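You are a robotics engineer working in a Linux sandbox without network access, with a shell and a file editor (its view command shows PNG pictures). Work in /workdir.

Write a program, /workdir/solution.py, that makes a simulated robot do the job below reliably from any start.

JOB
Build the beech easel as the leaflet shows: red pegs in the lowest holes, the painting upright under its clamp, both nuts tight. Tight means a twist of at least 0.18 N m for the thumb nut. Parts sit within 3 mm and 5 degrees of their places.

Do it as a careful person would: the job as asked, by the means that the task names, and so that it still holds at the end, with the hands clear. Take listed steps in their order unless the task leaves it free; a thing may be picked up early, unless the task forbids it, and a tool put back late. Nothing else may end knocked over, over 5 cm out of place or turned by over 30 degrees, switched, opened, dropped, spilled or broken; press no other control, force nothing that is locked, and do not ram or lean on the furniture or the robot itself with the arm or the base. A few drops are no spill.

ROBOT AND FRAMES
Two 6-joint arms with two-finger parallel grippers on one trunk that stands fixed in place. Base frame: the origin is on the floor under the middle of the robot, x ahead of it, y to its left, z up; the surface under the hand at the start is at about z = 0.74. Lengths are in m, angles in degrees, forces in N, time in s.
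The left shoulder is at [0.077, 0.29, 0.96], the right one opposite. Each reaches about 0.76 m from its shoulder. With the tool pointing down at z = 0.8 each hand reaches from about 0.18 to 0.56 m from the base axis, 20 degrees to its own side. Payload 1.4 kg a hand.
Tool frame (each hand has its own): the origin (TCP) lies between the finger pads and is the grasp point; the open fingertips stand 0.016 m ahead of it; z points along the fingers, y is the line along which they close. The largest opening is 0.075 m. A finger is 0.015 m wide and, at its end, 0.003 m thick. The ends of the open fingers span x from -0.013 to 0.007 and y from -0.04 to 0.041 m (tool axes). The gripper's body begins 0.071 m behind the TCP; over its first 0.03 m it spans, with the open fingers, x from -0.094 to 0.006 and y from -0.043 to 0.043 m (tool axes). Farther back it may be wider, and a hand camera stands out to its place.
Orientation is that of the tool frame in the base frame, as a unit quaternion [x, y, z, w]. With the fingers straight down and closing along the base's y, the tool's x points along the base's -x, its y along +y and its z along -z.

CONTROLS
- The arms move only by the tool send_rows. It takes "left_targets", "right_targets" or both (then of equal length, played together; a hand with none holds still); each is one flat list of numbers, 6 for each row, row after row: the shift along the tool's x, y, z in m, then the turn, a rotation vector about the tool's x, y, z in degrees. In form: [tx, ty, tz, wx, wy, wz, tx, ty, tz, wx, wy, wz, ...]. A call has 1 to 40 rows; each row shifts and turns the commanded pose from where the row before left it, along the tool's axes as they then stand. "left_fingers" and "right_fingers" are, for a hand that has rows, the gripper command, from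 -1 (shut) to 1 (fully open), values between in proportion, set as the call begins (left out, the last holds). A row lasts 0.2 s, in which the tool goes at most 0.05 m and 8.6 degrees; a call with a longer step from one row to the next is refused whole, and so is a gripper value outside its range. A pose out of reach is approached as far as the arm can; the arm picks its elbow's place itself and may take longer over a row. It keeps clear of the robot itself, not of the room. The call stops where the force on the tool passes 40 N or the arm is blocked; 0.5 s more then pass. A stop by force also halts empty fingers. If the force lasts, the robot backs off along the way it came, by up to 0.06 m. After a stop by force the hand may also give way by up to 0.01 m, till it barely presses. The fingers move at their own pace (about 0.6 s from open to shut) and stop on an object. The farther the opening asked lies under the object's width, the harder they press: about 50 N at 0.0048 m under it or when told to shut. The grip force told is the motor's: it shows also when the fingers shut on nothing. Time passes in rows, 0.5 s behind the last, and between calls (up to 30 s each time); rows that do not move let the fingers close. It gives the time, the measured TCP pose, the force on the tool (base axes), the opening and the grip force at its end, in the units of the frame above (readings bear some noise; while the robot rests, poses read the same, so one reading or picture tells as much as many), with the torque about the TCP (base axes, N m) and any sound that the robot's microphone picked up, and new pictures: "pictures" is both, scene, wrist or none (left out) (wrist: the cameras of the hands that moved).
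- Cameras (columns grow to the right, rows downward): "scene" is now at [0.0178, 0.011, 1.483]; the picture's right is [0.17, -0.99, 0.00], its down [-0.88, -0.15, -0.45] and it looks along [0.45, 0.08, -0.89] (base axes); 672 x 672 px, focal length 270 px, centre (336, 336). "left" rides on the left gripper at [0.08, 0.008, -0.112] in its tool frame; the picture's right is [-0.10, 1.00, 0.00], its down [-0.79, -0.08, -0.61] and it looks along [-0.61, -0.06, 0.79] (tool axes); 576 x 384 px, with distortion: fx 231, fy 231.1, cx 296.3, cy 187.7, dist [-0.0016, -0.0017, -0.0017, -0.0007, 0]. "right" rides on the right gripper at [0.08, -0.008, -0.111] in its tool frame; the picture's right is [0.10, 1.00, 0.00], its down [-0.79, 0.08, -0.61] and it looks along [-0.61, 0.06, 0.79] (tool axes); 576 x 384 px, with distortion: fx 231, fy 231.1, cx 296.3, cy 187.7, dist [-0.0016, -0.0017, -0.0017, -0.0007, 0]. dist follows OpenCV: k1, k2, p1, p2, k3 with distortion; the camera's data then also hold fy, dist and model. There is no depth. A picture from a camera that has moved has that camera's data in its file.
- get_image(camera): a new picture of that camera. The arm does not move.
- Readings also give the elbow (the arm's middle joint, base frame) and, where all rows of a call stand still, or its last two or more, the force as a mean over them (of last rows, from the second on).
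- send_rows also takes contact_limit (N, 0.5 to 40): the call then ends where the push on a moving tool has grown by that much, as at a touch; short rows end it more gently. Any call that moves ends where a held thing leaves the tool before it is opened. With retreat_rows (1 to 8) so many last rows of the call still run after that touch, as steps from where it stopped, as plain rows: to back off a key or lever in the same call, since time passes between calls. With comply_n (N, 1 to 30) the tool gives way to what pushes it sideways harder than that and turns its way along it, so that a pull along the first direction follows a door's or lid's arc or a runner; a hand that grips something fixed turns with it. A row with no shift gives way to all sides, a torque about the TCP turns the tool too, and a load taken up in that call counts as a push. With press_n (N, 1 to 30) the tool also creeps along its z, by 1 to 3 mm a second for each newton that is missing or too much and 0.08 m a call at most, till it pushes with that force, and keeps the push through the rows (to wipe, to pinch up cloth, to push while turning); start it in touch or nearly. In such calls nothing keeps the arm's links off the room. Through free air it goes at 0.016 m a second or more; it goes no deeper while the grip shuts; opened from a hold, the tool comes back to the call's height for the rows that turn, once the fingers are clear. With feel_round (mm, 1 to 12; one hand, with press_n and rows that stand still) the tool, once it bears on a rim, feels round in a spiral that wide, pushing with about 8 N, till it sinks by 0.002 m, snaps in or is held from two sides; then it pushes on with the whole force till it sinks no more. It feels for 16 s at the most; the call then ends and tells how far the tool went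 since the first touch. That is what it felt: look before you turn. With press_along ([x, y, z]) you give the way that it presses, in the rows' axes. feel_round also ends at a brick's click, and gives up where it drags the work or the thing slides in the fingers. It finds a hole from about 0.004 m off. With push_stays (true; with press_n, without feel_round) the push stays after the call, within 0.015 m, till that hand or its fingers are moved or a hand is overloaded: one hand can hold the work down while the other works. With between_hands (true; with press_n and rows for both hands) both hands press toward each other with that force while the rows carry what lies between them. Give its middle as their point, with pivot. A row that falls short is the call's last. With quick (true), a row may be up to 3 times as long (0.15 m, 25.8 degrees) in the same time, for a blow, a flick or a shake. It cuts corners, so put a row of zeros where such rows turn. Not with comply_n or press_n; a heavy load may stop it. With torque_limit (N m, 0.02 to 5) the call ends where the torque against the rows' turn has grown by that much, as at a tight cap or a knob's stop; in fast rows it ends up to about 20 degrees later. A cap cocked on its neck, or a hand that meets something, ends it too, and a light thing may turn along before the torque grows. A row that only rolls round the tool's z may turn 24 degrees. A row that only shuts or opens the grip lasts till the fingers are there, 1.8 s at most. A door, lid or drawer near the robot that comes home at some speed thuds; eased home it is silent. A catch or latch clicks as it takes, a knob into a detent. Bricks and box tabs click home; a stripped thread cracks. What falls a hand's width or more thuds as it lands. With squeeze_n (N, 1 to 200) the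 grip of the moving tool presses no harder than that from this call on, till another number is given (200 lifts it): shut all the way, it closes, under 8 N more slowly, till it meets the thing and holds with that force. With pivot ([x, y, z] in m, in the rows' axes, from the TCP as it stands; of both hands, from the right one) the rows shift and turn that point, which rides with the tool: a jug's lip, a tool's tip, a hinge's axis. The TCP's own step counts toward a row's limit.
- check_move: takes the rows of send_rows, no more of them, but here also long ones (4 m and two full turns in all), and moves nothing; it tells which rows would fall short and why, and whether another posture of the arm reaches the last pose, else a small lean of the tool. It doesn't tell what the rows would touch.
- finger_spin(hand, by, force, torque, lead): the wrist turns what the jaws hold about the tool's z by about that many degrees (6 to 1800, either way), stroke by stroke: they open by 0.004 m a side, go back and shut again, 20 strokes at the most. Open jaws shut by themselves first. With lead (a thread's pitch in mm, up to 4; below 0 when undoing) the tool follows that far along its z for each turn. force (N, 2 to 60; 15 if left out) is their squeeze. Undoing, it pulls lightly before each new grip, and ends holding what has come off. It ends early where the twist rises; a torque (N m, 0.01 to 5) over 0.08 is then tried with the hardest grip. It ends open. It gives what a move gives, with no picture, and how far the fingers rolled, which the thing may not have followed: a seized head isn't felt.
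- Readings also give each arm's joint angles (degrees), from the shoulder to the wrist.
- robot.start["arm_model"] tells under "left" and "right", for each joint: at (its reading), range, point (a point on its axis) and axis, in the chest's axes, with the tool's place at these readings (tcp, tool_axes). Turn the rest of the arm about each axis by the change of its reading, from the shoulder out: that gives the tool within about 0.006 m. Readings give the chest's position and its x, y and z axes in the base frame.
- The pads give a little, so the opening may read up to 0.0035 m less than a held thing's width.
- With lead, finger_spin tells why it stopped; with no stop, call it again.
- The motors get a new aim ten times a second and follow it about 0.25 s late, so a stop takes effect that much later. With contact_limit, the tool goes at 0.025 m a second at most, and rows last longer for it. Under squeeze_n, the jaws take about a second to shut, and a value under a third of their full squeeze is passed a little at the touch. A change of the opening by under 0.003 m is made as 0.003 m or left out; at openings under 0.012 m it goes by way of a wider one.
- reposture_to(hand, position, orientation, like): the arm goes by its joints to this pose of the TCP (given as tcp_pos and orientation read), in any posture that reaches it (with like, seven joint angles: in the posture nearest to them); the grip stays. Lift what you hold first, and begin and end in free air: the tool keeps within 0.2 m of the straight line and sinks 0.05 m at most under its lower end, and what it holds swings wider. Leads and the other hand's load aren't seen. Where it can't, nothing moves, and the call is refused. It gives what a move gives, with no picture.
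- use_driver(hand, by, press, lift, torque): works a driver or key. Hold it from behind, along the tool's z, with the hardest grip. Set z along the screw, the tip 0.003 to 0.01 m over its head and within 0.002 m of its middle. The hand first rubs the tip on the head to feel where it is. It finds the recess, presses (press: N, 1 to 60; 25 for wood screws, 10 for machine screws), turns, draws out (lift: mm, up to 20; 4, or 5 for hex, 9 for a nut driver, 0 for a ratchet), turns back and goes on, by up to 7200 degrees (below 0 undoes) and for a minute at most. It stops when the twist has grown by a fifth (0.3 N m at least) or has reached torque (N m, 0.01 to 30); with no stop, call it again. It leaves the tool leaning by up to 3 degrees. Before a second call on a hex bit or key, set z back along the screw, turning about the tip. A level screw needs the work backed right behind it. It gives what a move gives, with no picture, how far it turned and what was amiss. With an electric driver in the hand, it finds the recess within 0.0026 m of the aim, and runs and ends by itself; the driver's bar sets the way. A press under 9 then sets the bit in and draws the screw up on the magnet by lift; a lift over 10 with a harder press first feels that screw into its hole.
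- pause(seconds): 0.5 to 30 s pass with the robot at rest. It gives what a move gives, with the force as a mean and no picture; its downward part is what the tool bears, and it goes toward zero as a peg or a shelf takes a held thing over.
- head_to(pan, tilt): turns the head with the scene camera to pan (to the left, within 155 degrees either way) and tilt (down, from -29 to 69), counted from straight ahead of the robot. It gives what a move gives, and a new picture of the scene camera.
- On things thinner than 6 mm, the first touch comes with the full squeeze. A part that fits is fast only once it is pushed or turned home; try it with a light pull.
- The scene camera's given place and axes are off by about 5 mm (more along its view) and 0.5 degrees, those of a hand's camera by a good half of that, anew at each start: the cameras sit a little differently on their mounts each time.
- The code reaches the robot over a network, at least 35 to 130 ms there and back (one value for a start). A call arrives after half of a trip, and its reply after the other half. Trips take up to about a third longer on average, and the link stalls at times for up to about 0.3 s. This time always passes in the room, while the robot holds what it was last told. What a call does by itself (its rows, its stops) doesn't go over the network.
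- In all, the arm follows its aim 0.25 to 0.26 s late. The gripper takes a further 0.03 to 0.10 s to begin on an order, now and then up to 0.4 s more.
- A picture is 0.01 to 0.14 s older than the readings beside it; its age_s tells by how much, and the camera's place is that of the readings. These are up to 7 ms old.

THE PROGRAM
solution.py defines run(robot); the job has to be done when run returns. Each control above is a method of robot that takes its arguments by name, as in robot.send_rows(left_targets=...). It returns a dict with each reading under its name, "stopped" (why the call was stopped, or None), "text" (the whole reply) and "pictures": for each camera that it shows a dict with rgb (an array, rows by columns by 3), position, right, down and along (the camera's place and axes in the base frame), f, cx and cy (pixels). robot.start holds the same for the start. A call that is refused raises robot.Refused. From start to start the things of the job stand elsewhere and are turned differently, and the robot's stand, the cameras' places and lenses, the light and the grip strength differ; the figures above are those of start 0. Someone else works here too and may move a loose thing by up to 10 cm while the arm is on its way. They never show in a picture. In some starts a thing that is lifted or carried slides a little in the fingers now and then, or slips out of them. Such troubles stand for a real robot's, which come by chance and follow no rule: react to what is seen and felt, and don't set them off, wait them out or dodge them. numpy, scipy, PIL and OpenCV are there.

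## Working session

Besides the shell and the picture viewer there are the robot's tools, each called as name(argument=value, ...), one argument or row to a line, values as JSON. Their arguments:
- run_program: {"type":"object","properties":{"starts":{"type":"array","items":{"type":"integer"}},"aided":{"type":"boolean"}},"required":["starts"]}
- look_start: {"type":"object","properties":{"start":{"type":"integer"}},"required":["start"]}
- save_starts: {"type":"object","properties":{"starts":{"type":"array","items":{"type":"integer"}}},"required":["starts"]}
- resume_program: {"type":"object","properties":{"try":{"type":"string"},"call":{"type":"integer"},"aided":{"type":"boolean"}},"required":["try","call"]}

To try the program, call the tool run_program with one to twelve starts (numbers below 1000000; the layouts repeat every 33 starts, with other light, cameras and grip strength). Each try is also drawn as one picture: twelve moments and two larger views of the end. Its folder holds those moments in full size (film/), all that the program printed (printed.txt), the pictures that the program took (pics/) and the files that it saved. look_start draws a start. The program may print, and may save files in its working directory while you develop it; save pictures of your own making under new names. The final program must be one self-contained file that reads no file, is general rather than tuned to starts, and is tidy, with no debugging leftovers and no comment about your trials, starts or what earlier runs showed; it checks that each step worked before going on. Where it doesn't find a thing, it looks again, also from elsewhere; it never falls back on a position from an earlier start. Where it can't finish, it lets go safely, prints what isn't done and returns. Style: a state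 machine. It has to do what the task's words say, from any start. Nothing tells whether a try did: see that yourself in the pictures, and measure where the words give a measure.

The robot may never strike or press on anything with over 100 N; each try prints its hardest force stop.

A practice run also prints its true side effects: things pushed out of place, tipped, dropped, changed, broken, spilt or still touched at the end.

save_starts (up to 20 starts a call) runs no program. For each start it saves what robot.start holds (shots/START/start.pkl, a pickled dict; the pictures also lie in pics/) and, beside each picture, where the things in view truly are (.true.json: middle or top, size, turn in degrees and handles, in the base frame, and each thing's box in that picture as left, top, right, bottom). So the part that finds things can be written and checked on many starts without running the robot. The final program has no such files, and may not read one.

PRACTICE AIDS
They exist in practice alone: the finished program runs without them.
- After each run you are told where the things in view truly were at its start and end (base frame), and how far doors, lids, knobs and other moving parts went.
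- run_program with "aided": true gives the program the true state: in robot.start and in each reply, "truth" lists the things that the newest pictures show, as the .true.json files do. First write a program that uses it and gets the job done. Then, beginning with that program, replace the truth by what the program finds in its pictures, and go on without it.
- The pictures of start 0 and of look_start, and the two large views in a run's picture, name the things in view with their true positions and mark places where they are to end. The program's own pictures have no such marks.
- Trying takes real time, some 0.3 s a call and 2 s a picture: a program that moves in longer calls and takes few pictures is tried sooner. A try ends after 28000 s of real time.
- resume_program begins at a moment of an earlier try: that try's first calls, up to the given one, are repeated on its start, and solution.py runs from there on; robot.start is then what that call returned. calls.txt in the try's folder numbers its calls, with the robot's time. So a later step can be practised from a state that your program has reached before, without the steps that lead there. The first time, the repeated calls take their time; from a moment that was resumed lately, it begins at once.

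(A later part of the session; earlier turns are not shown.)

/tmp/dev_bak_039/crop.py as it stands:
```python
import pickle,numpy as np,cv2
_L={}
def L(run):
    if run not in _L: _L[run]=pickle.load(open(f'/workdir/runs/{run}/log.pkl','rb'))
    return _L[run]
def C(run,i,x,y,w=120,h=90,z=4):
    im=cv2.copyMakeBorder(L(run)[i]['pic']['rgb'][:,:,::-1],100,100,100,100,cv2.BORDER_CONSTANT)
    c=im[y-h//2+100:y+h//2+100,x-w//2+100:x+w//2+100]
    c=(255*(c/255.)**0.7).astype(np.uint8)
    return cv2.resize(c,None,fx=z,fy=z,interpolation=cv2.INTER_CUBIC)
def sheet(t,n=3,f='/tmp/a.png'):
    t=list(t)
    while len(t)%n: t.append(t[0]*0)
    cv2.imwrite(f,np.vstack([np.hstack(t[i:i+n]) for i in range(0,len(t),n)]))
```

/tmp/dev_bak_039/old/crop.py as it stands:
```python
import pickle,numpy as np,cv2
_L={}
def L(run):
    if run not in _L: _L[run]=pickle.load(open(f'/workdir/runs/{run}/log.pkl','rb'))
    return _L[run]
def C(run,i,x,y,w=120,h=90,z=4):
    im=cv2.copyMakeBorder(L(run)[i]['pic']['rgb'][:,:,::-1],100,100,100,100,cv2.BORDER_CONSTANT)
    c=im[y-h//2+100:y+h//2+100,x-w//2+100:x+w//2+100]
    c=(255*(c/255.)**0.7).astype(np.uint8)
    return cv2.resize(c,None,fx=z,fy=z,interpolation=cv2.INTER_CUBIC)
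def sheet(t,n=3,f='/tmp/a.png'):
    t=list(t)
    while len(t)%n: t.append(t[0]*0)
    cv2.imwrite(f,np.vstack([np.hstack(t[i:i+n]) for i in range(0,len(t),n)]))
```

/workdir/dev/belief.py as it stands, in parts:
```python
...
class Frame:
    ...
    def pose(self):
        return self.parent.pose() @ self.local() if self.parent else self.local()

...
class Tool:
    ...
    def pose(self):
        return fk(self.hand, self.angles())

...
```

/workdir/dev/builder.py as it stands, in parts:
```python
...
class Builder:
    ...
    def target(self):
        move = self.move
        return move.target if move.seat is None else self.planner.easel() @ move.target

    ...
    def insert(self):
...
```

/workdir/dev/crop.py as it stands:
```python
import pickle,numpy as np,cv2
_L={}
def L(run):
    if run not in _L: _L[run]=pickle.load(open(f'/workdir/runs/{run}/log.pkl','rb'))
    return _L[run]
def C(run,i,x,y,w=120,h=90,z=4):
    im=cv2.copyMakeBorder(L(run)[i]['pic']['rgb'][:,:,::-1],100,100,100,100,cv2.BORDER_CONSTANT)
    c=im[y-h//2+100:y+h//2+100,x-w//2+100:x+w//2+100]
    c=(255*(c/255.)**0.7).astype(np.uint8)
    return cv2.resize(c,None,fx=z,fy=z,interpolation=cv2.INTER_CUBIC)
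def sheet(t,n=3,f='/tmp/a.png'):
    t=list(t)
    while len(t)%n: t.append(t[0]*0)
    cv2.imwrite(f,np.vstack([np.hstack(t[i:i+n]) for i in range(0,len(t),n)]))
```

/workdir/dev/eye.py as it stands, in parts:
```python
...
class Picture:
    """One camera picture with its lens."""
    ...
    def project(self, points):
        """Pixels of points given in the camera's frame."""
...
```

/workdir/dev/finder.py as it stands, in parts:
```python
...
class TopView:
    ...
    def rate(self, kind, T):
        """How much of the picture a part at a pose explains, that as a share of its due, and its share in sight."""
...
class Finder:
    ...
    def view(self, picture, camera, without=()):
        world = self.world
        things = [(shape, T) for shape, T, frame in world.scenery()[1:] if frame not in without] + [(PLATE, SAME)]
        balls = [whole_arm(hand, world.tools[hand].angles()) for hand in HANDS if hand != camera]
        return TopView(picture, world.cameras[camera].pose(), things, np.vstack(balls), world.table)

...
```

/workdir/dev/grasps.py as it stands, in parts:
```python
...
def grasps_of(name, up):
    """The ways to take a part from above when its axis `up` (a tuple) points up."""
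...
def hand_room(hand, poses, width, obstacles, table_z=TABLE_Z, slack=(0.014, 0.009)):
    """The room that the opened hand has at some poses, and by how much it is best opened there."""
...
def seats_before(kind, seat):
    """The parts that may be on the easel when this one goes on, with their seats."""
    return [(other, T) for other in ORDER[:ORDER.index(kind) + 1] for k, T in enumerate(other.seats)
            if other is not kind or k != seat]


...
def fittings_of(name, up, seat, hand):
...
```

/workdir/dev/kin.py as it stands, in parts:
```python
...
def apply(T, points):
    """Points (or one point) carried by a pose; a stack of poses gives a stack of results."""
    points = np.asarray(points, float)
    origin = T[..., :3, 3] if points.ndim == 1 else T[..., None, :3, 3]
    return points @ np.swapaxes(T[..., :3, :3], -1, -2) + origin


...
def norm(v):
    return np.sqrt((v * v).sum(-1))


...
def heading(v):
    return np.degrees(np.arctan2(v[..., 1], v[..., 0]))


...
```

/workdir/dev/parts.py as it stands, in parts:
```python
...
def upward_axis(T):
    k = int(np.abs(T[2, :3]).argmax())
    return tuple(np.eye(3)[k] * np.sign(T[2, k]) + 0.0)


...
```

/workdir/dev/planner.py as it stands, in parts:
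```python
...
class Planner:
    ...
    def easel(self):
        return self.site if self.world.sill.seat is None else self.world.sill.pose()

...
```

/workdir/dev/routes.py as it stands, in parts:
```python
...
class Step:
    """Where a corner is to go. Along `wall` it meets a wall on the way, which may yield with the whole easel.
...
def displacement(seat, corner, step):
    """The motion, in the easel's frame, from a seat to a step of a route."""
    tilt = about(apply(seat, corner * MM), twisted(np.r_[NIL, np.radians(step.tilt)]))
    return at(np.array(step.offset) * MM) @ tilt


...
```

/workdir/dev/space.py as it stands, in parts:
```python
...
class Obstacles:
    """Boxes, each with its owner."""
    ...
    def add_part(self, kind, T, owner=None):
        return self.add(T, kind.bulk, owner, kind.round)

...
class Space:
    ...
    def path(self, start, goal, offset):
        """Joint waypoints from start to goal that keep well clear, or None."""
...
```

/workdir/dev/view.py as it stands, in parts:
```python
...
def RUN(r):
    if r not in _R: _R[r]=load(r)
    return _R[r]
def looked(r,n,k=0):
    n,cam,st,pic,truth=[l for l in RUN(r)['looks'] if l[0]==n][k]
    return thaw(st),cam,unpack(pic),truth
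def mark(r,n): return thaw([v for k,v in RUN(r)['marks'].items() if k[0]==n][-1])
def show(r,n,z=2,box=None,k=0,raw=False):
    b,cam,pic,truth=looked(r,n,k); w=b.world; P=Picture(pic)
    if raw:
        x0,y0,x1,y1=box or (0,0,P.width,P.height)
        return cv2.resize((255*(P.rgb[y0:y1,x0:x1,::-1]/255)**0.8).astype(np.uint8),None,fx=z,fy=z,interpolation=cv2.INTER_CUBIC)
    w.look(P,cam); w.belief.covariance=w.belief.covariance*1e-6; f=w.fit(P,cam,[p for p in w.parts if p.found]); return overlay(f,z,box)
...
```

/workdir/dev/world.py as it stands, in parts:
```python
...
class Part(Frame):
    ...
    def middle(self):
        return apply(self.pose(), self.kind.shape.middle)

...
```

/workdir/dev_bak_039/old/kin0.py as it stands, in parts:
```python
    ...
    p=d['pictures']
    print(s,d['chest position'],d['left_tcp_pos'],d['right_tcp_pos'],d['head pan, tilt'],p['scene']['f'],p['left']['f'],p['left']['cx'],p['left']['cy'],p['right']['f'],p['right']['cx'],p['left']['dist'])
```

```bash
cd /workdir/dev; python3 - <<'E'
from view import *
r='039_start5'
sheet([show(r,n,2.2,(130,0,450,330),raw=raw) for raw in (True,False) for n in (530,539,545)],3)
for n in (527,530,531,539,545,546):
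    b,cam,pic,truth=looked(r,n); p=b.move.part
    t=[t for t in truth if t['name']=='painting' or 'paint' in t['name']][0]
    print(n,'prior',((p.middle()-t['centre'])*1000)@p.pose()[:3,:3],t, np.degrees(Rotation.from_matrix(p.pose()[:3,:3]).as_euler('xyz')), b.world.opening)
    print((inv(b.world.tools[cam].pose())@p.pose()).round(3)[:3].ravel())
E
```

```text
527 prior [-2.051  2.661  0.046] {'name': 'small canvas painting', 'centre': [0.341, 0.348, 0.79], 'size': [0.14, 0.016, 0.1], 'yaw': -8.0, 'tilt': 0, 'foot_top_z': [0.74, 0.84]} [ 0.092  0.042 -7.229] {'left': 0.0439, 'right': 0.0694}
[-1.     0.001  0.006 -0.001  0.001  1.     0.003 -0.001 -0.006  0.003 -1.     0.127]
530 prior [-1.646  5.175  1.02 ] {'name': 'small canvas painting', 'centre': [0.344, 0.348, 0.825], 'size': [0.14, 0.016, 0.1], 'yaw': -8.0, 'tilt': 1, 'foot_top_z': [0.775, 0.876]} [ 0.477 -0.549 -7.16 ] {'left': 0.012, 'right': 0.0694}
[-1.     0.     0.002  0.     0.     1.     0.     0.    -0.002 -0.    -1.     0.102]
531 prior [1.14  1.392 3.314] {'name': 'small canvas painting', 'centre': [0.246, 0.196, 0.82], 'size': [0.14, 0.016, 0.1], 'yaw': 80.0, 'tilt': 1, 'foot_top_z': [0.769, 0.871]} [ 0.501 -0.232 80.595] {'left': 0.012, 'right': 0.0694}
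[-1.    -0.004 -0.002  0.001 -0.004  1.    -0.009  0.003  0.002 -0.009 -1.     0.102]
539 prior [1.297 1.216 0.01 ] {'name': 'small canvas painting', 'centre': [0.246, 0.195, 0.79], 'size': [0.14, 0.016, 0.1], 'yaw': 79.0, 'tilt': 0, 'foot_top_z': [0.74, 0.84]} [-0.026 -0.004 79.33 ] {'left': 0.032, 'right': 0.0445}
[-0.906 -0.003 -0.424  0.041 -0.005  1.     0.003 -0.     0.424  0.005 -0.906  0.122]
545 prior [2.127 0.955 1.864] {'name': 'small canvas painting', 'centre': [0.245, 0.192, 0.82], 'size': [0.14, 0.016, 0.1], 'yaw': 79.0, 'tilt': 1, 'foot_top_z': [0.769, 0.871]} [ 0.574  0.5   79.534] {'left': 0.032, 'right': 0.0125}
[-0.907  0.    -0.422  0.039 -0.     1.     0.     0.     0.422 -0.    -0.907  0.095]
546 prior [11.521 -0.075  4.458] {'name': 'small canvas painting', 'centre': [0.354, -0.142, 0.89], 'size': [0.14, 0.016, 0.1], 'yaw': 84.0, 'tilt': 9, 'foot_top_z': [0.83, 0.95]} [-0.086 -0.817 85.705] {'left': 0.032, 'right': 0.0125}
[-0.963  0.019 -0.269  0.019  0.026  0.999 -0.025  0.004  0.269 -0.031 -0.963  0.096]
```

View /tmp/a.png

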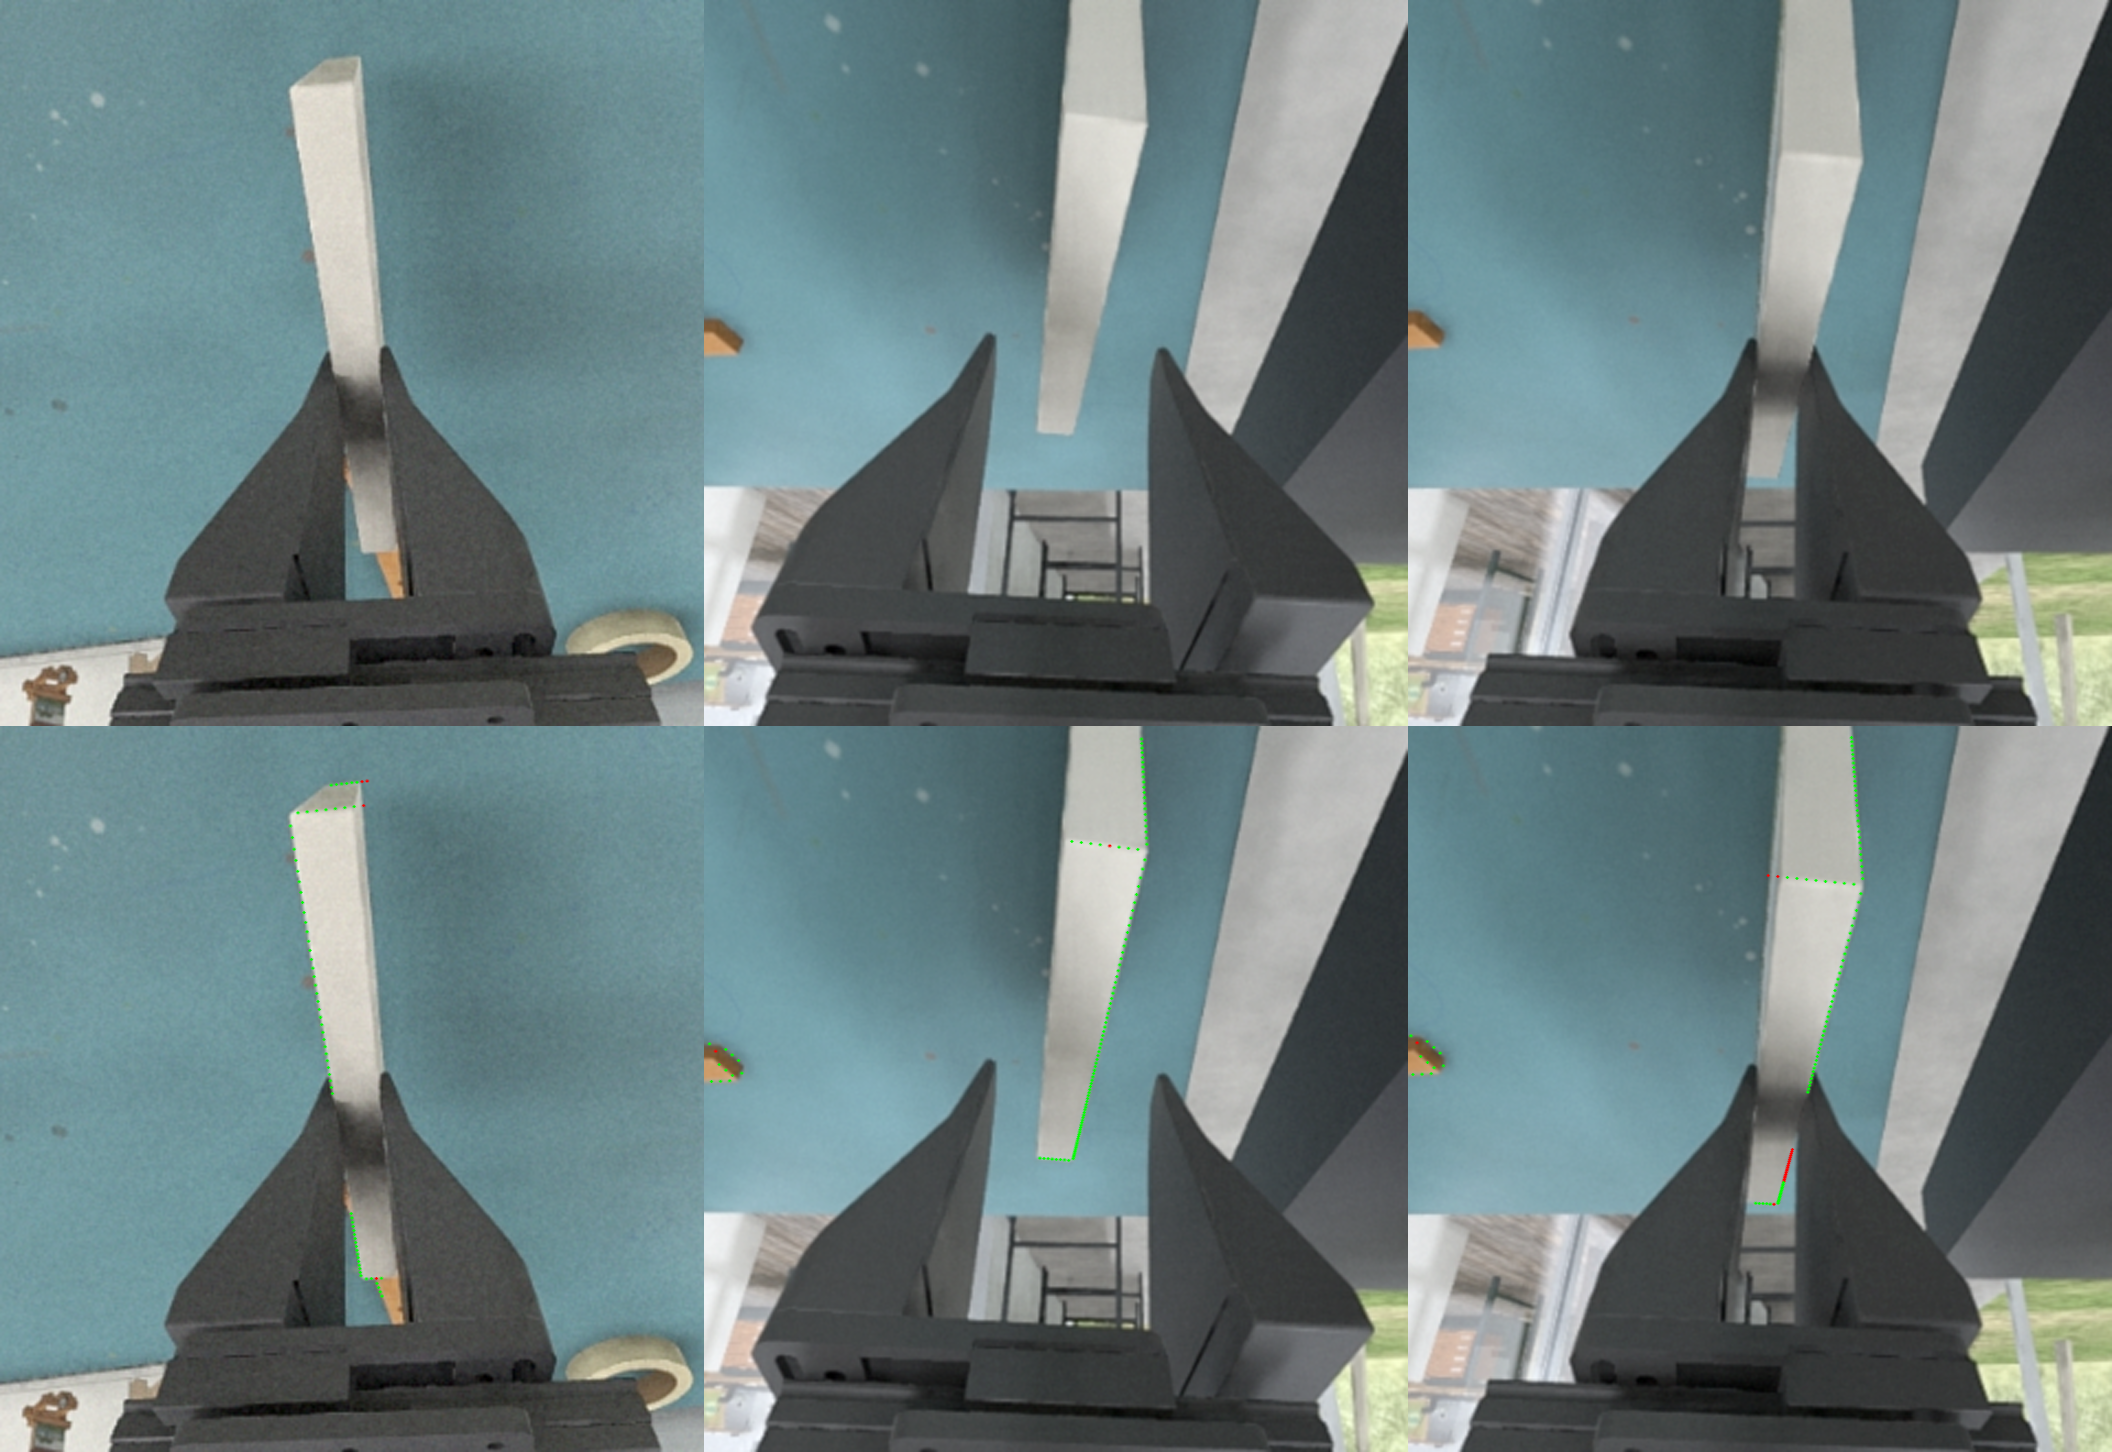

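```bash
cd /workdir/dev; cat shapes.py; cat replay.py
```

```text
# ---------------------------------------------------------------- shapes
# Surfaces: how red against blue they are (log ratio) and how bright (log), or None where that varies.

SURFACES = {'unknown': (None, None), 'table': (-0.45, -0.2), 'beech': (0.95, 0.1), 'walnut': (0.65, -0.5),
            'red': (1.3, -0.5), 'black': (0.0, -1.2), 'hole': (0.95, -1.1), 'brass': (1.1, None),
            'steel': (0.0, None), 'canvas': (0.1, 0.45), 'meadow': (None, None), 'trees': (None, None),
            'sky': (None, None)}
SURFACE_ID = {name: i for i, name in enumerate(SURFACES)}
WARMTH, BRIGHTNESS = np.array([[np.nan if v is None else v for v in s] for s in SURFACES.values()]).T


class Shape:
    """A rigid thing, given in mm: convex solids to cast rays at, and the edges that a picture shows."""

    def __init__(self, surface):
        self.surface = surface
        self.solids, self.lines, self.circles, self.rods, self.corners = [], [], [], [], []

    def solid(self, points, surface=None):
        points = np.array(points, float) * MM
        hull = ConvexHull(points)
        planes = np.array(list({tuple(np.round(e, 5) + 0.0): e for e in hull.equations}.values()))
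        self.solids.append((planes, SURFACE_ID[surface or self.surface]))
        self.corners.append(points[hull.vertices])
        return points, hull

    def hull(self, points, surface=None):
        points, hull = self.solid(points, surface)
        pairs = {tuple(sorted(set(face) & set(hull.simplices[j])))
                 for i, face in enumerate(hull.simplices) for j in hull.neighbors[i]
                 if hull.equations[i, :3] @ hull.equations[j, :3] < 0.995}
        self.lines += [(points[a], points[b]) for a, b in sorted(pairs)]
        return self

    def block(self, boxes, cuts=(), surface=None):
        """The union of boxes less the cuts, each as (x0, x1, y0, y1, z0, z1)."""
        every = np.array(list(boxes) + list(cuts), float).reshape(-1, 3, 2)
        grid = [np.unique(every[:, k]) for k in range(3)]
        full = np.zeros([len(g) + 1 for g in grid], bool)
        for i, box in enumerate(every):
            full[tuple(slice(*(np.searchsorted(grid[k], box[k]) + 1)) for k in range(3))] = i < len(boxes)
        for k in range(3):
            cells = np.moveaxis(full, k, 0).astype(int)
            around = cells[:, 1:, 1:] + cells[:, 1:, :-1] + cells[:, :-1, 1:] + cells[:, :-1, :-1]
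            change = np.diff(around % 2, axis=0)
            u, v = [g for n, g in enumerate(grid) if n != k]
            for i, j in zip(*np.nonzero(change.any(0))):
                for ends in np.nonzero(change[:, i, j])[0].reshape(-1, 2):
                    self.lines.append(tuple(np.insert([u[i], v[j]], k, grid[k][e]) * MM for e in ends))
        while full.any():
            lo = np.argwhere(full)[0]
            hi = lo + 1
            for k in (2, 1, 0):
                while full[tuple(slice(a, b + (n == k)) for n, (a, b) in enumerate(zip(lo, hi)))].all():
                    hi[k] += 1
            full[tuple(slice(a, b) for a, b in zip(lo, hi))] = False
            self.solid(list(itertools.product(*[(g[a - 1], g[b - 1]) for g, a, b in zip(grid, lo, hi)])), surface)
        return self

    def rod(self, a, b, radius, surface=None, rims=(0, 1)):
        a, b = np.array(a, float), np.array(b, float)
        axis = unit(b - a)
        u = np.roll(np.abs(axis), 1)
        v = np.cross(axis, u)
        ring = [radius * (u * math.cos(t) + v * math.sin(t)) for t in np.arange(20) * math.pi / 10]
        self.solid([end + r for end in (a, b) for r in ring], surface)
        self.circles += [((a, b)[k] * MM, u * radius * MM, v * radius * MM) for k in rims]
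        if np.linalg.norm(b - a) > 1:
            self.rods.append((a * MM, b * MM, radius * MM))
        return self

    def disc(self, centre, normal, radius, surface='hole'):
        return self.rod(centre, np.add(centre, np.multiply(normal, 0.05)), radius, surface, rims=(1,))

    def edge(self, points):
        self.lines += list(zip(np.array(points[:-1]) * MM, np.array(points[1:]) * MM))
        return self

    def done(self):
        corners = np.vstack(self.corners)
        self.lo, self.hi = corners.min(0), corners.max(0)
        self.middle, self.radius = (self.lo + self.hi) / 2, np.linalg.norm(self.hi - self.lo) / 2
        self.planes = np.vstack([p for p, _ in self.solids])
        self.first_plane = np.cumsum([0] + [len(p) for p, _ in self.solids[:-1]])
        self.solid_surface = np.array([s for _, s in self.solids])
        return self

    def glancing(self, eye, a, b):
        """Whether an edge borders on a pale face seen edge-on, so that it cannot be told from the edge behind it."""
        return self.surface == 'canvas' and a[1] == b[1] and abs(unit(eye - (a + b) / 2)[1]) < 0.06

    def outline(self, eye, spacing):
        """Points along the edges and along the rods' sides as seen from eye, with tangent and edge number."""
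        lines = [(a, b) for a, b in self.lines if not self.glancing(eye, a, b)]
        for a, b, radius in self.rods:
            axis = unit(b - a)
            toward = eye - a - axis * ((eye - a) @ axis)
            cos = radius / (np.linalg.norm(toward) + 1e-9)
            if cos < 0.9:
                for s in (-1, 1):
                    r = radius * (unit(toward) * cos + s * np.cross(axis, unit(toward)) * math.sqrt(1 - cos * cos))
                    lines.append((a + r, b + r))
        points, tangents, edges = [], [], []
        for k, (a, b) in enumerate(lines):
            n = max(1, int(np.linalg.norm(b - a) / spacing))
            points.append(a + (b - a) * ((np.arange(n) + 1.0) / (n + 1))[:, None])
            tangents.append(np.tile(unit(b - a), (n, 1)))
            edges.append(np.full(n, k))
        for k, (centre, u, v) in enumerate(self.circles):
            n = max(8, int(9 * np.linalg.norm(u) / spacing))
            t = (np.arange(n) * 2 * math.pi / n)[:, None]
            points.append(centre + u * np.cos(t) + v * np.sin(t))
            tangents.append(unit(v * np.cos(t) - u * np.sin(t)))
            edges.append(len(lines) + 4 * k + np.arange(n) * 4 // n)
        return np.vstack(points), np.vstack(tangents), np.concatenate(edges)

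    def cast(self, eye, rays):
        """Where unit rays from eye first meet the shape: distance, normal, surface."""
        slope = rays @ self.planes[:, :3].T
        height = self.planes[:, :3] @ eye + self.planes[:, 3]
        t = -height / np.where(np.abs(slope) < 1e-9, 1e-9, slope)
        entering = np.where(slope < -1e-9, t, -np.inf)
        enter = np.maximum.reduceat(entering, self.first_plane, axis=1)
        leave = np.minimum.reduceat(np.where(slope < -1e-9, np.inf, t), self.first_plane, axis=1)
        enter[(enter > leave) | (enter < 0)] = np.inf
        nearest = enter.argmin(1)
        distance = enter[np.arange(len(rays)), nearest]
        plane = (entering == distance[:, None]).argmax(1)
        return distance, self.planes[plane, :3], self.solid_surface[nearest]


def rectangle(x, y, z):
    return [(i * x, j * y, z) for i in (-1, 1) for j in (-1, 1)]


def corners(box):
    return list(itertools.product(box[0:2], box[2:4], box[4:6]))

"""replay.py RUN:FROM:TO ... : runs the looks of a stretch in which one part is held through the present vision."""
from view import *
def rel_err(w,p,truth):
    E={q:t for q,d,t in truth_errors(w,truth)}
    if p not in E or w.sill not in E: return None
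    S=w.sill.pose(); d=(E[w.sill]['yaw']-heading(S[:3,0])+90)%180-90; d=np.sign(d)*max(abs(d)-0.5,0)
    true=(np.array(E[p]['centre'])-E[w.sill]['centre'])@(S@rz(d))[:3,:3]
    return ((p.middle()-w.sill.middle())@S[:3,:3]-true)*1000
def replay(r,a,z,verbose=True):
    L=[l for l in RUN(r)['looks'] if a<=l[0]<=z]; b=thaw(L[0][2]); w=b.world; w.__dict__.setdefault('support',{}); p=b.move.part; out=[]; before=None
    for n,cam,st,pic,truth in L:
        o=thaw(st).world
        for h in HANDS: w.tools[h].moved(o.tools[h].readings); w.opening[h]=o.opening[h]
        var=np.diag(o.belief.covariance)[o.sill.slots[0]]
        if before is not None and var>before+(1.5*MM)**2:
            w.jolt(o.sill.nominal[:3,3]-w.sill.nominal[:3,3])
        before=min(var,(1.2*MM)**2) if cam!='scene' else before
        s=w.look(Picture(unpack(pic)),cam); e=rel_err(w,p,truth)
        if e is not None:
            out.append(e)
            if verbose: print(n,cam[0],'%.2f'%s.get(p,-1),e.round(1),end=' | ')
    print('\n',r,a,p.kind.name,'rms',np.sqrt(np.mean(np.square(out),0)).round(1),'max',np.abs(out).max(0).round(1))
    return out
if __name__=='__main__':
    for a in sys.argv[1:]:
        r,f,t=a.split(':'); replay(r,int(f),int(t))
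```

```bash
cd /workdir/dev; python3 replay.py 039_start5:545:608 039_start5:530:531; grep -l "offer painting" ../runs/*/printed.txt
```

```text
545 r 0.63 [-0.1  0.2 -0.1] | 546 r 0.81 [ 0.1 -3.2  0.1] | 548 l 0.42 [0.5 0.2 0.7] | 550 r 0.69 [ 0.7 -1.9  0.5] | 551 l 0.45 [-0.6  0.5  0.9] | 554 r 0.44 [-0.4  0.7 -0.1] | 555 l 0.59 [ 0.4 -0.2  0.6] | 561 r 0.40 [0.4 0.1 0.8] | 562 l 0.65 [ 0.4 -0.   0.9] | 565 r 0.06 [ 0.1 -0.6  0.6] | 566 l 0.59 [ 0.2 -0.7  0.6] | 571 r 0.06 [-0.2  0.5  1.4] | 572 l 0.60 [-0.2  0.4  1.4] | 575 r 0.25 [-0.5 -0.4  1.1] | 576 l 0.63 [-0.4  0.7  1.2] | 579 r 0.13 [-0.   0.3  0.6] | 580 l 0.56 [0.1 0.3 0.6] | 585 r 0.10 [-0.2 -0.2  0.8] | 586 l 0.60 [-0.1 -0.2  0.7] | 589 r 0.03 [-0.1 -0.1  0.5] | 590 l 0.64 [-0.2 -0.2  0.6] | 593 r 0.39 [0.5 0.1 0.3] | 594 l 0.60 [0.5 0.2 0.3] | 598 r 0.07 [-0.3 -0.6  1. ] | 599 l 0.58 [-0.2 -0.6  1. ] | 605 r 0.05 [-0.4 -0.   0.8] | 606 l 0.56 [-0.1  0.3  0.7] | 607 r 0.11 [0.1 0.1 0.4] | 608 l 0.57 [0.2 0.3 0.4] | 
 039_start5 545 painting rms [0.3 0.8 0.8] max [0.7 3.2 1.4]
530 l 0.88 [4.9 1.1 1.3] | 531 l 0.85 [0.1 3.8 2.2] | 
 039_start5 530 painting rms [3.5 2.8 1.8] max [4.9 3.8 2.2]
../runs/032_start0/printed.txt
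../runs/039_start5/printed.txt
```

```bash
cd /workdir/dev; python3 - <<'E'
from view import *
r='041_start8'
ims=[]
for n in (319,320,326):
    b,cam,pic,truth=looked(r,n); P=Picture(pic); cup=b.world.parts[-1]
    t=[t for t in truth if NAME.get(t['name'])=='cup']
    print(n,cam,cup.middle(),t and t[0], b.finder.view(P,cam,[cup]).rate(cup.kind,cup.pose()))
    px=P.project(apply(inv(b.world.cameras[cam].pose()),cup.middle())[None])[0].astype(int)
    x0,y0=np.clip(px[0]-70,0,P.width-140),np.clip(px[1]-55,0,P.height-110)
    ims+=[show(r,n,4,(x0,y0,x0+140,y0+110),raw=raw) for raw in (True,False)]
sheet(ims,2)
E
grep -c "cup:LOST" ../runs/04[01]*/out.txt | grep -v ":0"; grep -h -o "cup:0\.[0-9]*" ../runs/041*/out.txt | cut -c5-7 | sort | uniq -c
```

```text
319 left [0.373 0.066 0.757] {'name': 'dipper cup', 'centre': [0.374, 0.06, 0.757], 'size': [0.032, 0.032, 0.034], 'yaw': 151.0, 'tilt': 0, 'foot_top_z': [0.74, 0.774]} (np.float64(35.556661954256285), np.float64(0.215407367405548), np.float64(1.0))
320 left [0.372 0.066 0.757] {'name': 'dipper cup', 'centre': [0.374, 0.06, 0.757], 'size': [0.032, 0.032, 0.034], 'yaw': 151.0, 'tilt': 0, 'foot_top_z': [0.74, 0.774]} (np.float64(61.586271716636084), np.float64(0.12354929350787025), np.float64(1.0))
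326 left [0.372 0.066 0.757] {'name': 'dipper cup', 'centre': [0.374, 0.06, 0.757], 'size': [0.032, 0.032, 0.034], 'yaw': 151.0, 'tilt': 0, 'foot_top_z': [0.74, 0.774]} (np.float64(63.22889663872705), np.float64(-0.1292729348141426), np.float64(1.0))
../runs/041_start2/out.txt:1
../runs/041_start8/out.txt:3
      2 0.0
      1 0.1
    115 0.2
    173 0.3
     12 0.4
      5 0.5
      1 0.7
      8 0.8
      3 0.9
```

View /tmp/a.png

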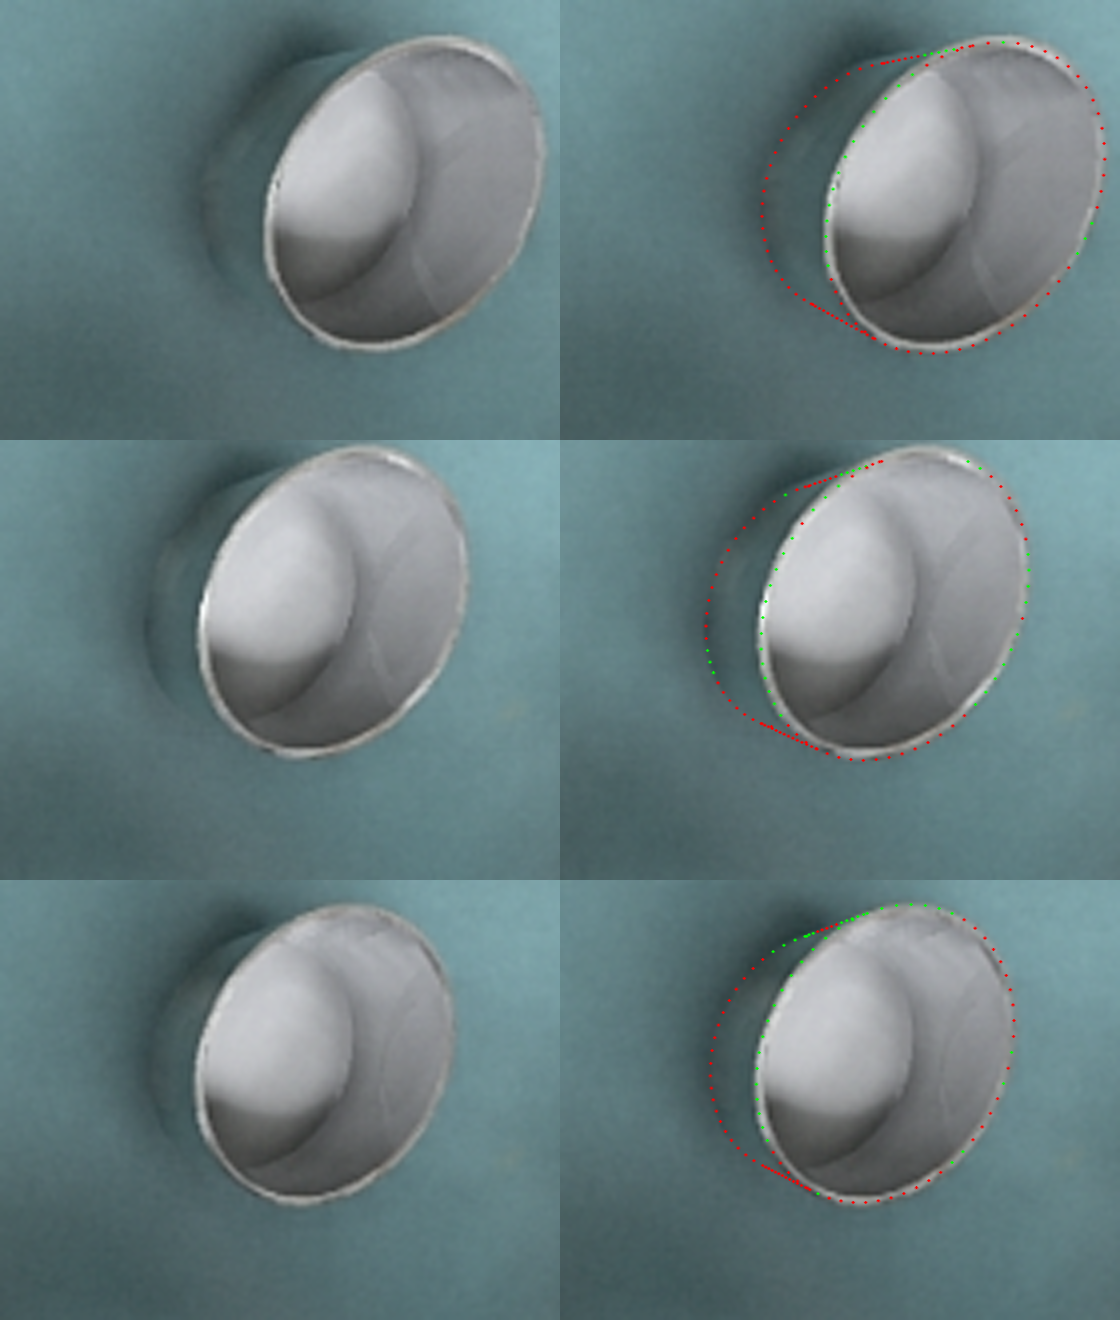

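```bash
cd /workdir; grep -h -B3 -A1 "left the too" runs/0*/out.txt runs/0[0-3]*/printed.txt | grep -E "left the too|take|lay|offer" | cut -c1-260 | sort | uniq | head -40; cat dev/grasps.py
```

```text
  #11 stopped in row 5 (right hand): the held thing left the tool; the commanded pose is now the measured one
  #134 stopped in row 5 (right hand): the held thing left the tool; the commanded pose is now the measured one
  #145 stopped in row 5 (right hand): the held thing left the tool; the commanded pose is now the measured one
  #20 stopped in row 2 (right hand): the held thing left the tool; the commanded pose is now the measured one
  #267 stopped in row 5 (right hand): the held thing left the tool; the commanded pose is now the measured one
  #27 stopped in row 5 (right hand): the held thing left the tool; the commanded pose is now the measured one
  #271 stopped in row 11 (left hand): the held thing left the tool; the commanded pose is now the measured one
  #271 stopped in row 7 (left hand): the held thing left the tool; the commanded pose is now the measured one
  #48 stopped in row 5 (left hand): the held thing left the tool; the commanded pose is now the measured one
  #50 stopped in row 5 (left hand): the held thing left the tool; the commanded pose is now the measured one
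  #55 stopped in row 9 (right hand): the held thing left the tool; the commanded pose is now the measured one
  #61 stopped in row 5 (right hand): the held thing left the tool; the commanded pose is now the measured one
  #621 stopped in row 6 (right hand): the held thing left the tool; the commanded pose is now the measured one
#129 366s take foot right seat 0
#142 404s take foot right seat 0
#18 66s take peg right seat None
#23 102s take dipper rail right seat None
#263 698s take upright right seat 1
#270 707s offer upright left seat 0
#270 708s offer upright left seat 0
#45 136s take head rail left seat None
#45 137s take head rail left seat None
#54 170s offer foot right seat 1
#55 186s take foot right seat 0
#620 1561s offer clamp right seat 0
#7 43s take foot right seat None
<run_path>.Trouble: the left arm stopped: stopped in row 5 (left hand): the held thing left the tool; the commanded pose is now the measured one
<run_path>.Trouble: the right arm stopped: stopped in row 2 (right hand): the held thing left the tool; the commanded pose is now the measured one
Trouble: the left arm stopped: stopped in row 11 (left hand): the held thing left the tool; the commanded pose is now the measured one.
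Trouble: the left arm stopped: stopped in row 5 (left hand): the held thing left the tool; the commanded pose is now the measured one.
Trouble: the left arm stopped: stopped in row 7 (left hand): the held thing left the tool; the commanded pose is now the measured one.
Trouble: the right arm stopped: stopped in row 5 (right hand): the held thing left the tool; the commanded pose is now the measured one.
Trouble: the right arm stopped: stopped in row 6 (right hand): the held thing left the tool; the commanded pose is now the measured one.
Trouble: the right arm stopped: stopped in row 9 (right hand): the held thing left the tool; the commanded pose is now the measured one.

# ---------------------------------------------------------------- grasps

@dataclass
class Grasps:
    """Tool poses in a part's frame, with the width gripped, the fingers' overlap and a cost."""
    poses: np.ndarray
    width: np.ndarray
    overlap: np.ndarray
    cost: np.ndarray

    def __getitem__(self, which):
        return Grasps(self.poses[which], self.width[which], self.overlap[which], self.cost[which])


@functools.cache
def grasps_of(name, up):
    """The ways to take a part from above when its axis `up` (a tuple) points up."""
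    kind, up = KINDS[name], np.array(up, float)
    upward = int(np.abs(up).argmax())
    pitch = np.r_[-55:56:5.0]
    rows = []
    for box, across, flip in itertools.product(np.array(kind.grips, float).reshape(-1, 3, 2) * MM, range(3), (1, -1)):
        width, along = np.ptp(box[across]), 3 - upward - across
        if across == upward or width > 0.06 or (kind.round and (across == 1 or flip < 0)):
            continue
        bottom, top = np.sort(box[upward] * up[upward])
        tip = max(bottom + 0.003, top - 0.023)
        y = np.eye(3)[across] * flip
        level = at(np.zeros(3), np.c_[np.cross(y, -up), y, -up])
        inset = max(np.ptp(box[along]) / 2 - 0.008, 0)
        for offset in np.linspace(-inset, inset, 2 * int(inset / 0.009 + 0.5) + 1):
            point = box.mean(1) + np.eye(3)[along] * offset
            point[upward] = 0
            height = tip + 0.007 * np.cos(np.radians(pitch)) + 0.006 * np.abs(np.sin(np.radians(pitch)))
            poses = at(point + up * height[:, None]) @ level @ ry(pitch) @ shift(z=-0.009)
            cost = (np.square((point[along] - kind.spot[along]) / 0.045) + np.square(pitch / 35)
                    + 1.5 * (level[:3, 0] @ kind.view < -0.5) + 1.5 * (top - tip < 0.0091 < kind.shape.hi[2] - 0.006))
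            overlap = ((kind.bulk * up[:, None]).max() - tip) / np.cos(np.radians(pitch))
            rows.append((poses, np.full(len(pitch), width), overlap, cost))
    if not rows:
        return None
    grasps = Grasps(*[np.concatenate(column) for column in zip(*rows)])
    lying = resting(kind, tuple(up))
    room, _ = hand_room('left', lying @ grasps.poses, grasps.width, Obstacles().add_part(kind, lying))
    return grasps[np.isfinite(room_cost(room))]


def hand_room(hand, poses, width, obstacles, table_z=TABLE_Z, slack=(0.014, 0.009)):
    """The room that the opened hand has at some poses, and by how much it is best opened there."""
    room = np.zeros((len(slack), len(poses)))
    for w, (k, extra) in itertools.product(np.unique(width), enumerate(slack)):
        balls = hand_balls(hand, min(w + extra, FULL_OPENING))
        for some in np.array_split(np.nonzero(width == w)[0], len(poses) // 200 + 1):
            if len(some):
                placed = carried(poses[some], balls)
                room[k, some] = np.minimum(obstacles.clearance(placed), over_table(placed, table_z) * 2)
    return room.max(0), np.array(slack)[room.argmax(0)]


def room_cost(room):
    return np.where(room > 0.0028, np.square(np.maximum(0.007 - room, 0) / 0.003), np.inf)


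def reach_cost(hand, poses, offset):
    """Poses (..., n, 4, 4) that an arm is to pass through: what it costs that they are near its limits."""
    q = ik(hand, poses)
    margin = joint_margin(q - offset).min(-1)
    smooth = np.nan_to_num(np.abs(np.diff(q, axis=-2)).max((-1, -2), initial=0), nan=99) < 50
    stretch = np.square(np.maximum(62 - q[..., 2].min(-1), 0) / 18)
    return np.where((margin > 3) & smooth, np.square(np.maximum(12 - margin, 0) / 7) + stretch, np.inf)


def span_cost(hand, poses):
    """The cost of fitting a part far from the shoulder, where the arm moves more coarsely."""
    return np.square(np.maximum(norm(poses[..., :2, 3] - SHOULDER[hand][:2]) - 0.3, 0) / 0.12)


def seats_before(kind, seat):
    """The parts that may be on the easel when this one goes on, with their seats."""
    return [(other, T) for other in ORDER[:ORDER.index(kind) + 1] for k, T in enumerate(other.seats)
            if other is not kind or k != seat]


@dataclass
class Fittings:
    """Ways to put a part in its seat: grasp, spin, the tool's poses on the way (easel's frame), cost, opening."""
    grasp: np.ndarray
    spin: np.ndarray
    poses: np.ndarray
    cost: np.ndarray
    slack: np.ndarray


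@functools.cache
def fittings_of(name, up, seat, hand):
    kind, grasps = KINDS[name], grasps_of(name, up)
    spin, grasp = [a.ravel() for a in np.indices((len(kind.spins), len(grasps.cost)))]
    seated = kind.seats[seat] @ kind.spins[spin] @ grasps.poses[grasp]
    obstacles, with_part = Obstacles(), Obstacles().add_part(kind, kind.seats[seat])
    for other, T in seats_before(kind, seat):
        obstacles.add_part(other, T)
    with_part.boxes += obstacles.boxes
    room, slack = hand_room(hand, seated, grasps.width[grasp], with_part, 0.0)
    keep = np.isfinite(room_cost(room)) & ((seated[:, 2, 2] < -0.75) | (name != 'nut'))
    spin, grasp, seated, room, slack = spin[keep], grasp[keep], seated[keep], room[keep], slack[keep]
    way = [at(-kind.way_in * back) @ seated for back in steps(0, kind.entry + HOVER, 0.015)]
    out = seated @ shift(z=-grasps.overlap[grasp] - 0.006)
    for poses in way[1:] + [out]:
        room = np.minimum(room, hand_room(hand, poses, grasps.width[grasp], obstacles, 0.0, (0.012,))[0] + 0.001)
    cost = room_cost(room) + grasps.cost[grasp] * (3 if name == 'nut' else 1)
    keep = np.isfinite(cost)
    last = [about(kind.seats[seat][:3, 3], rz(-turn)) @ seated for turn in (30, 60, 90)] if name == 'nut' else [out]
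    poses = np.stack([way[-1], way[len(way) // 2], seated] + last, 1)
    return Fittings(grasp[keep], spin[keep], poses[keep], cost[keep], slack[keep])
```

```bash
cd /workdir/dev; python3 - <<'E'
from view import *
for r,a,z in (('041_start2',8,13),('041_start9',24,29),('041_start8',58,63)):
    for n,name,kw,rep in RUN(r)['log']:
        if a<=n<=z:
            t=[(t['name'][:14],t['centre'],t['tilt']) for t in rep.get('truth') or [] if NAME.get(t['name']) in ('foot','dipper rail') and norm(np.subtract(t['centre'],rep['right_tcp_pos']))<0.12]
            print(r,n,name,len(kw.get('right_targets',[]))//6,rep.get('time_s'),rep.get('right_tcp_pos'),rep.get('right_opening'),rep.get('stopped'),t)
E
```

```text
041_start2 8 send_rows 8 46.2 [0.5296, -0.0981, 0.7604] 0.0521 None [('easel foot', [0.528, -0.103, 0.754], 0), ('dipper rail', [0.415, -0.105, 0.754], 0)]
041_start2 9 send_rows 6 48.0 [0.5336, -0.0962, 0.7606] 0.0521 None [('easel foot', [0.528, -0.103, 0.754], 0), ('dipper rail', [0.415, -0.105, 0.754], 0)]
041_start2 10 send_rows 2 49.2 [0.5336, -0.0962, 0.7606] 0.0235 None [('easel foot', [0.528, -0.103, 0.754], 0), ('dipper rail', [0.415, -0.105, 0.754], 0)]
041_start2 11 send_rows 5 50.9 [0.5352, -0.0961, 0.7974] 0.0 stopped in row 5 (right hand): the held thing left the tool; the commanded pose is now the measured one [('easel foot', [0.504, -0.09, 0.752], 90)]
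041_start2 12 reposture_to 0 51.7 [0.5356, -0.0962, 0.7974] 0.0 None [('easel foot', [0.504, -0.09, 0.752], 90)]
041_start2 13 send_rows 2 53.1 [0.5358, -0.0962, 0.7973] 0.0521 None [('easel foot', [0.504, -0.09, 0.752], 90)]
041_start9 24 send_rows 7 104.4 [0.2498, -0.2341, 0.7721] 0.0443 None [('dipper rail', [0.266, -0.2, 0.754], 0)]
041_start9 25 send_rows 6 106.2 [0.253, -0.2328, 0.7696] 0.0443 None [('dipper rail', [0.266, -0.2, 0.754], 0)]
041_start9 26 send_rows 2 107.4 [0.2529, -0.2324, 0.7695] 0.0151 None [('dipper rail', [0.266, -0.199, 0.754], 0)]
041_start9 27 send_rows 5 108.8 [0.259, -0.2313, 0.8064] 0.0 stopped in row 5 (right hand): the held thing left the tool; the commanded pose is now the measured one [('dipper rail', [0.286, -0.198, 0.754], 0)]
041_start9 28 reposture_to 0 109.7 [0.259, -0.2309, 0.8063] 0.0 None [('dipper rail', [0.286, -0.198, 0.754], 0)]
041_start9 29 send_rows 2 111.1 [0.2591, -0.2309, 0.8063] 0.0443 None [('dipper rail', [0.286, -0.198, 0.754], 0)]
041_start8 58 send_rows 6 191.8 [0.3936, -0.3415, 0.7616] 0.0525 None [('easel foot', [0.393, -0.331, 0.754], 0), ('dipper rail', [0.292, -0.404, 0.754], 0)]
041_start8 59 send_rows 5 193.3 [0.396, -0.3408, 0.7615] 0.0525 None [('easel foot', [0.393, -0.331, 0.754], 0)]
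041_start8 60 send_rows 2 194.5 [0.3957, -0.3407, 0.7617] 0.0235 None [('easel foot', [0.393, -0.331, 0.754], 0)]
041_start8 61 send_rows 5 195.8 [0.4014, -0.3407, 0.8015] 0.0 stopped in row 5 (right hand): the held thing left the tool; the commanded pose is now the measured one [('easel foot', [0.41, -0.334, 0.754], 0)]
041_start8 62 reposture_to 0 196.6 [0.4016, -0.3411, 0.8013] 0.0 None [('easel foot', [0.41, -0.334, 0.754], 0)]
041_start8 63 send_rows 2 198.0 [0.4016, -0.3412, 0.8014] 0.052 None [('easel foot', [0.41, -0.334, 0.754], 0)]
```

```bash
cd /workdir/dev; cp -r /workdir/dev /tmp/dev_bak_041; cat > /tmp/t.py <<'E'
import sys; sys.path.insert(0,'/workdir/dev')
from view import *
k=KINDS['peg']; up=upward_axis(k.rest); G=grasps_of('peg',up); F=fittings_of('peg',up,1,'right')
ob=Obstacles()
for o,T in seats_before(k,1): ob.add_part(o,T)
S=F.poses[:,2]; seen=set()
rows=[]
for i in np.argsort(F.cost):
    T=S[i]; key=tuple(np.round(np.r_[T[:3,2],T[:3,0]],1)+0.0)
    if key in seen: continue
    seen.add(key); out=[]
    for toward in (UP,-UP,X,-X):
        o=[]
        for a in (15,20,25,30):
            P=displacement(k.seats[1],22*Y+3.7*toward,Step(-19*Y,np.cross(a*toward,Y)))@T
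            o.append(hand_room('right',P[None],G.width[F.grasp[[i]]],ob,0.0,(0.0,))[0][0]*1000)
        out.append(' '.join('%3.0f'%min(v,99) for v in o))
    rows.append('%.1f z %s x %s | %s'%(F.cost[i],T[:3,2].round(2),T[:3,0].round(2),' | '.join(out)))
print(len(rows)); print('\n'.join(rows[:46]))
for r,n in (('039_start17',388),('039_start17',433),('039_start5',371),('039_start5',412),('041_start8',317),('041_start10',312)):
    b=mark(r,n); m=b.move; T=m.target@m.grasp.poses; print(r,m.hand,m.seat,'%.1f'%m.cost,T[:3,2].round(2),T[:3,0].round(2), b.planner.easel()[:2,3], heading(b.planner.easel()[:3,0]))
E
python3 /tmp/t.py
```

```text
11
1.2 z [-0.71  0.   -0.71] x [0. 1. 0.] |  12   8   5   2 |   1  -2  -5  -8 |  11  11  12  13 |  11  11  11  11
1.2 z [-0.7   0.09 -0.7 ] x [0.06 1.   0.06] |  15  11   7   4 |   1  -2  -5  -7 |  11  12  13  14 |  11  11  11  12
1.2 z [-0.7   0.17 -0.7 ] x [0.12 0.98 0.12] |  19  14  10   6 |   2  -4  -5 -16 |  12  12  14  14 |  11  11  11  12
1.3 z [-0.68  0.26 -0.68] x [0.18 0.97 0.18] |  21  17  13   9 |  -1  -6  -7 -29 |  12  12  14  15 |  11  11  11  12
1.5 z [-0.66  0.34 -0.66] x [0.24 0.94 0.24] |  21  20  16  11 |  -3  -8 -21 -43 |  12  12  14  16 |  11  11  12  12
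1.7 z [-0.64  0.42 -0.64] x [0.3  0.91 0.3 ] |  21  20  19  14 |  -5 -11 -34 -58 |  12  12  14  15 |  12  12  12  12
2.1 z [-0.61  0.5  -0.61] x [0.35 0.87 0.35] |  20  19  18  17 |  -6 -25 -49 -72 |  12  12  14  15 |  12  12  12  12
4.1 z [-0.54  0.64 -0.54] x [-0.45 -0.77 -0.45] |  14  11   9   6 |   2 -14 -46 -76 |  11  11  13  14 |  11  11  11  11
4.2 z [-0.5   0.71 -0.5 ] x [-0.5  -0.71 -0.5 ] |  17  14  11   8 |  -1 -33 -65 -96 |  11  11  12  14 |  11  11  11  11
4.3 z [ 0.    0.77 -0.64] x [ 0.   -0.64 -0.77] |  -3 -14 -22 -29 |   2 -31 -63 -94 |  16  16  16  16 |  16  16  16  16
4.6 z [-0.45  0.77 -0.45] x [-0.54 -0.64 -0.54] |  19  16  13  10 | -21 -53 -84 -114 |  11  11  12  14 |  11  11  11  11
039_start17 left 1 3.2 [-0.64  0.42 -0.64] [0.3  0.91 0.3 ] [0.45  0.339] -149.61453605918933
039_start17 left 0 6.6 [ 0.    0.77 -0.64] [ 0.   -0.64 -0.77] [0.451 0.337] -148.91397554345744
039_start5 right 0 1.5 [ 0.7   0.09 -0.7 ] [-0.06  1.    0.06] [ 0.275 -0.127] 85.59954401901473
039_start5 left 1 3.5 [-0.71  0.   -0.71] [0. 1. 0.] [ 0.275 -0.126] 85.63360255543046
041_start8 left 1 2.6 [-0.7   0.09 -0.7 ] [0.06 1.   0.06] [ 0.258 -0.09 ] 90.35917532831995
041_start10 right 1 2.8 [-0.66  0.34 -0.66] [0.24 0.94 0.24] [ 0.415 -0.282] -51.72514772367782
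```

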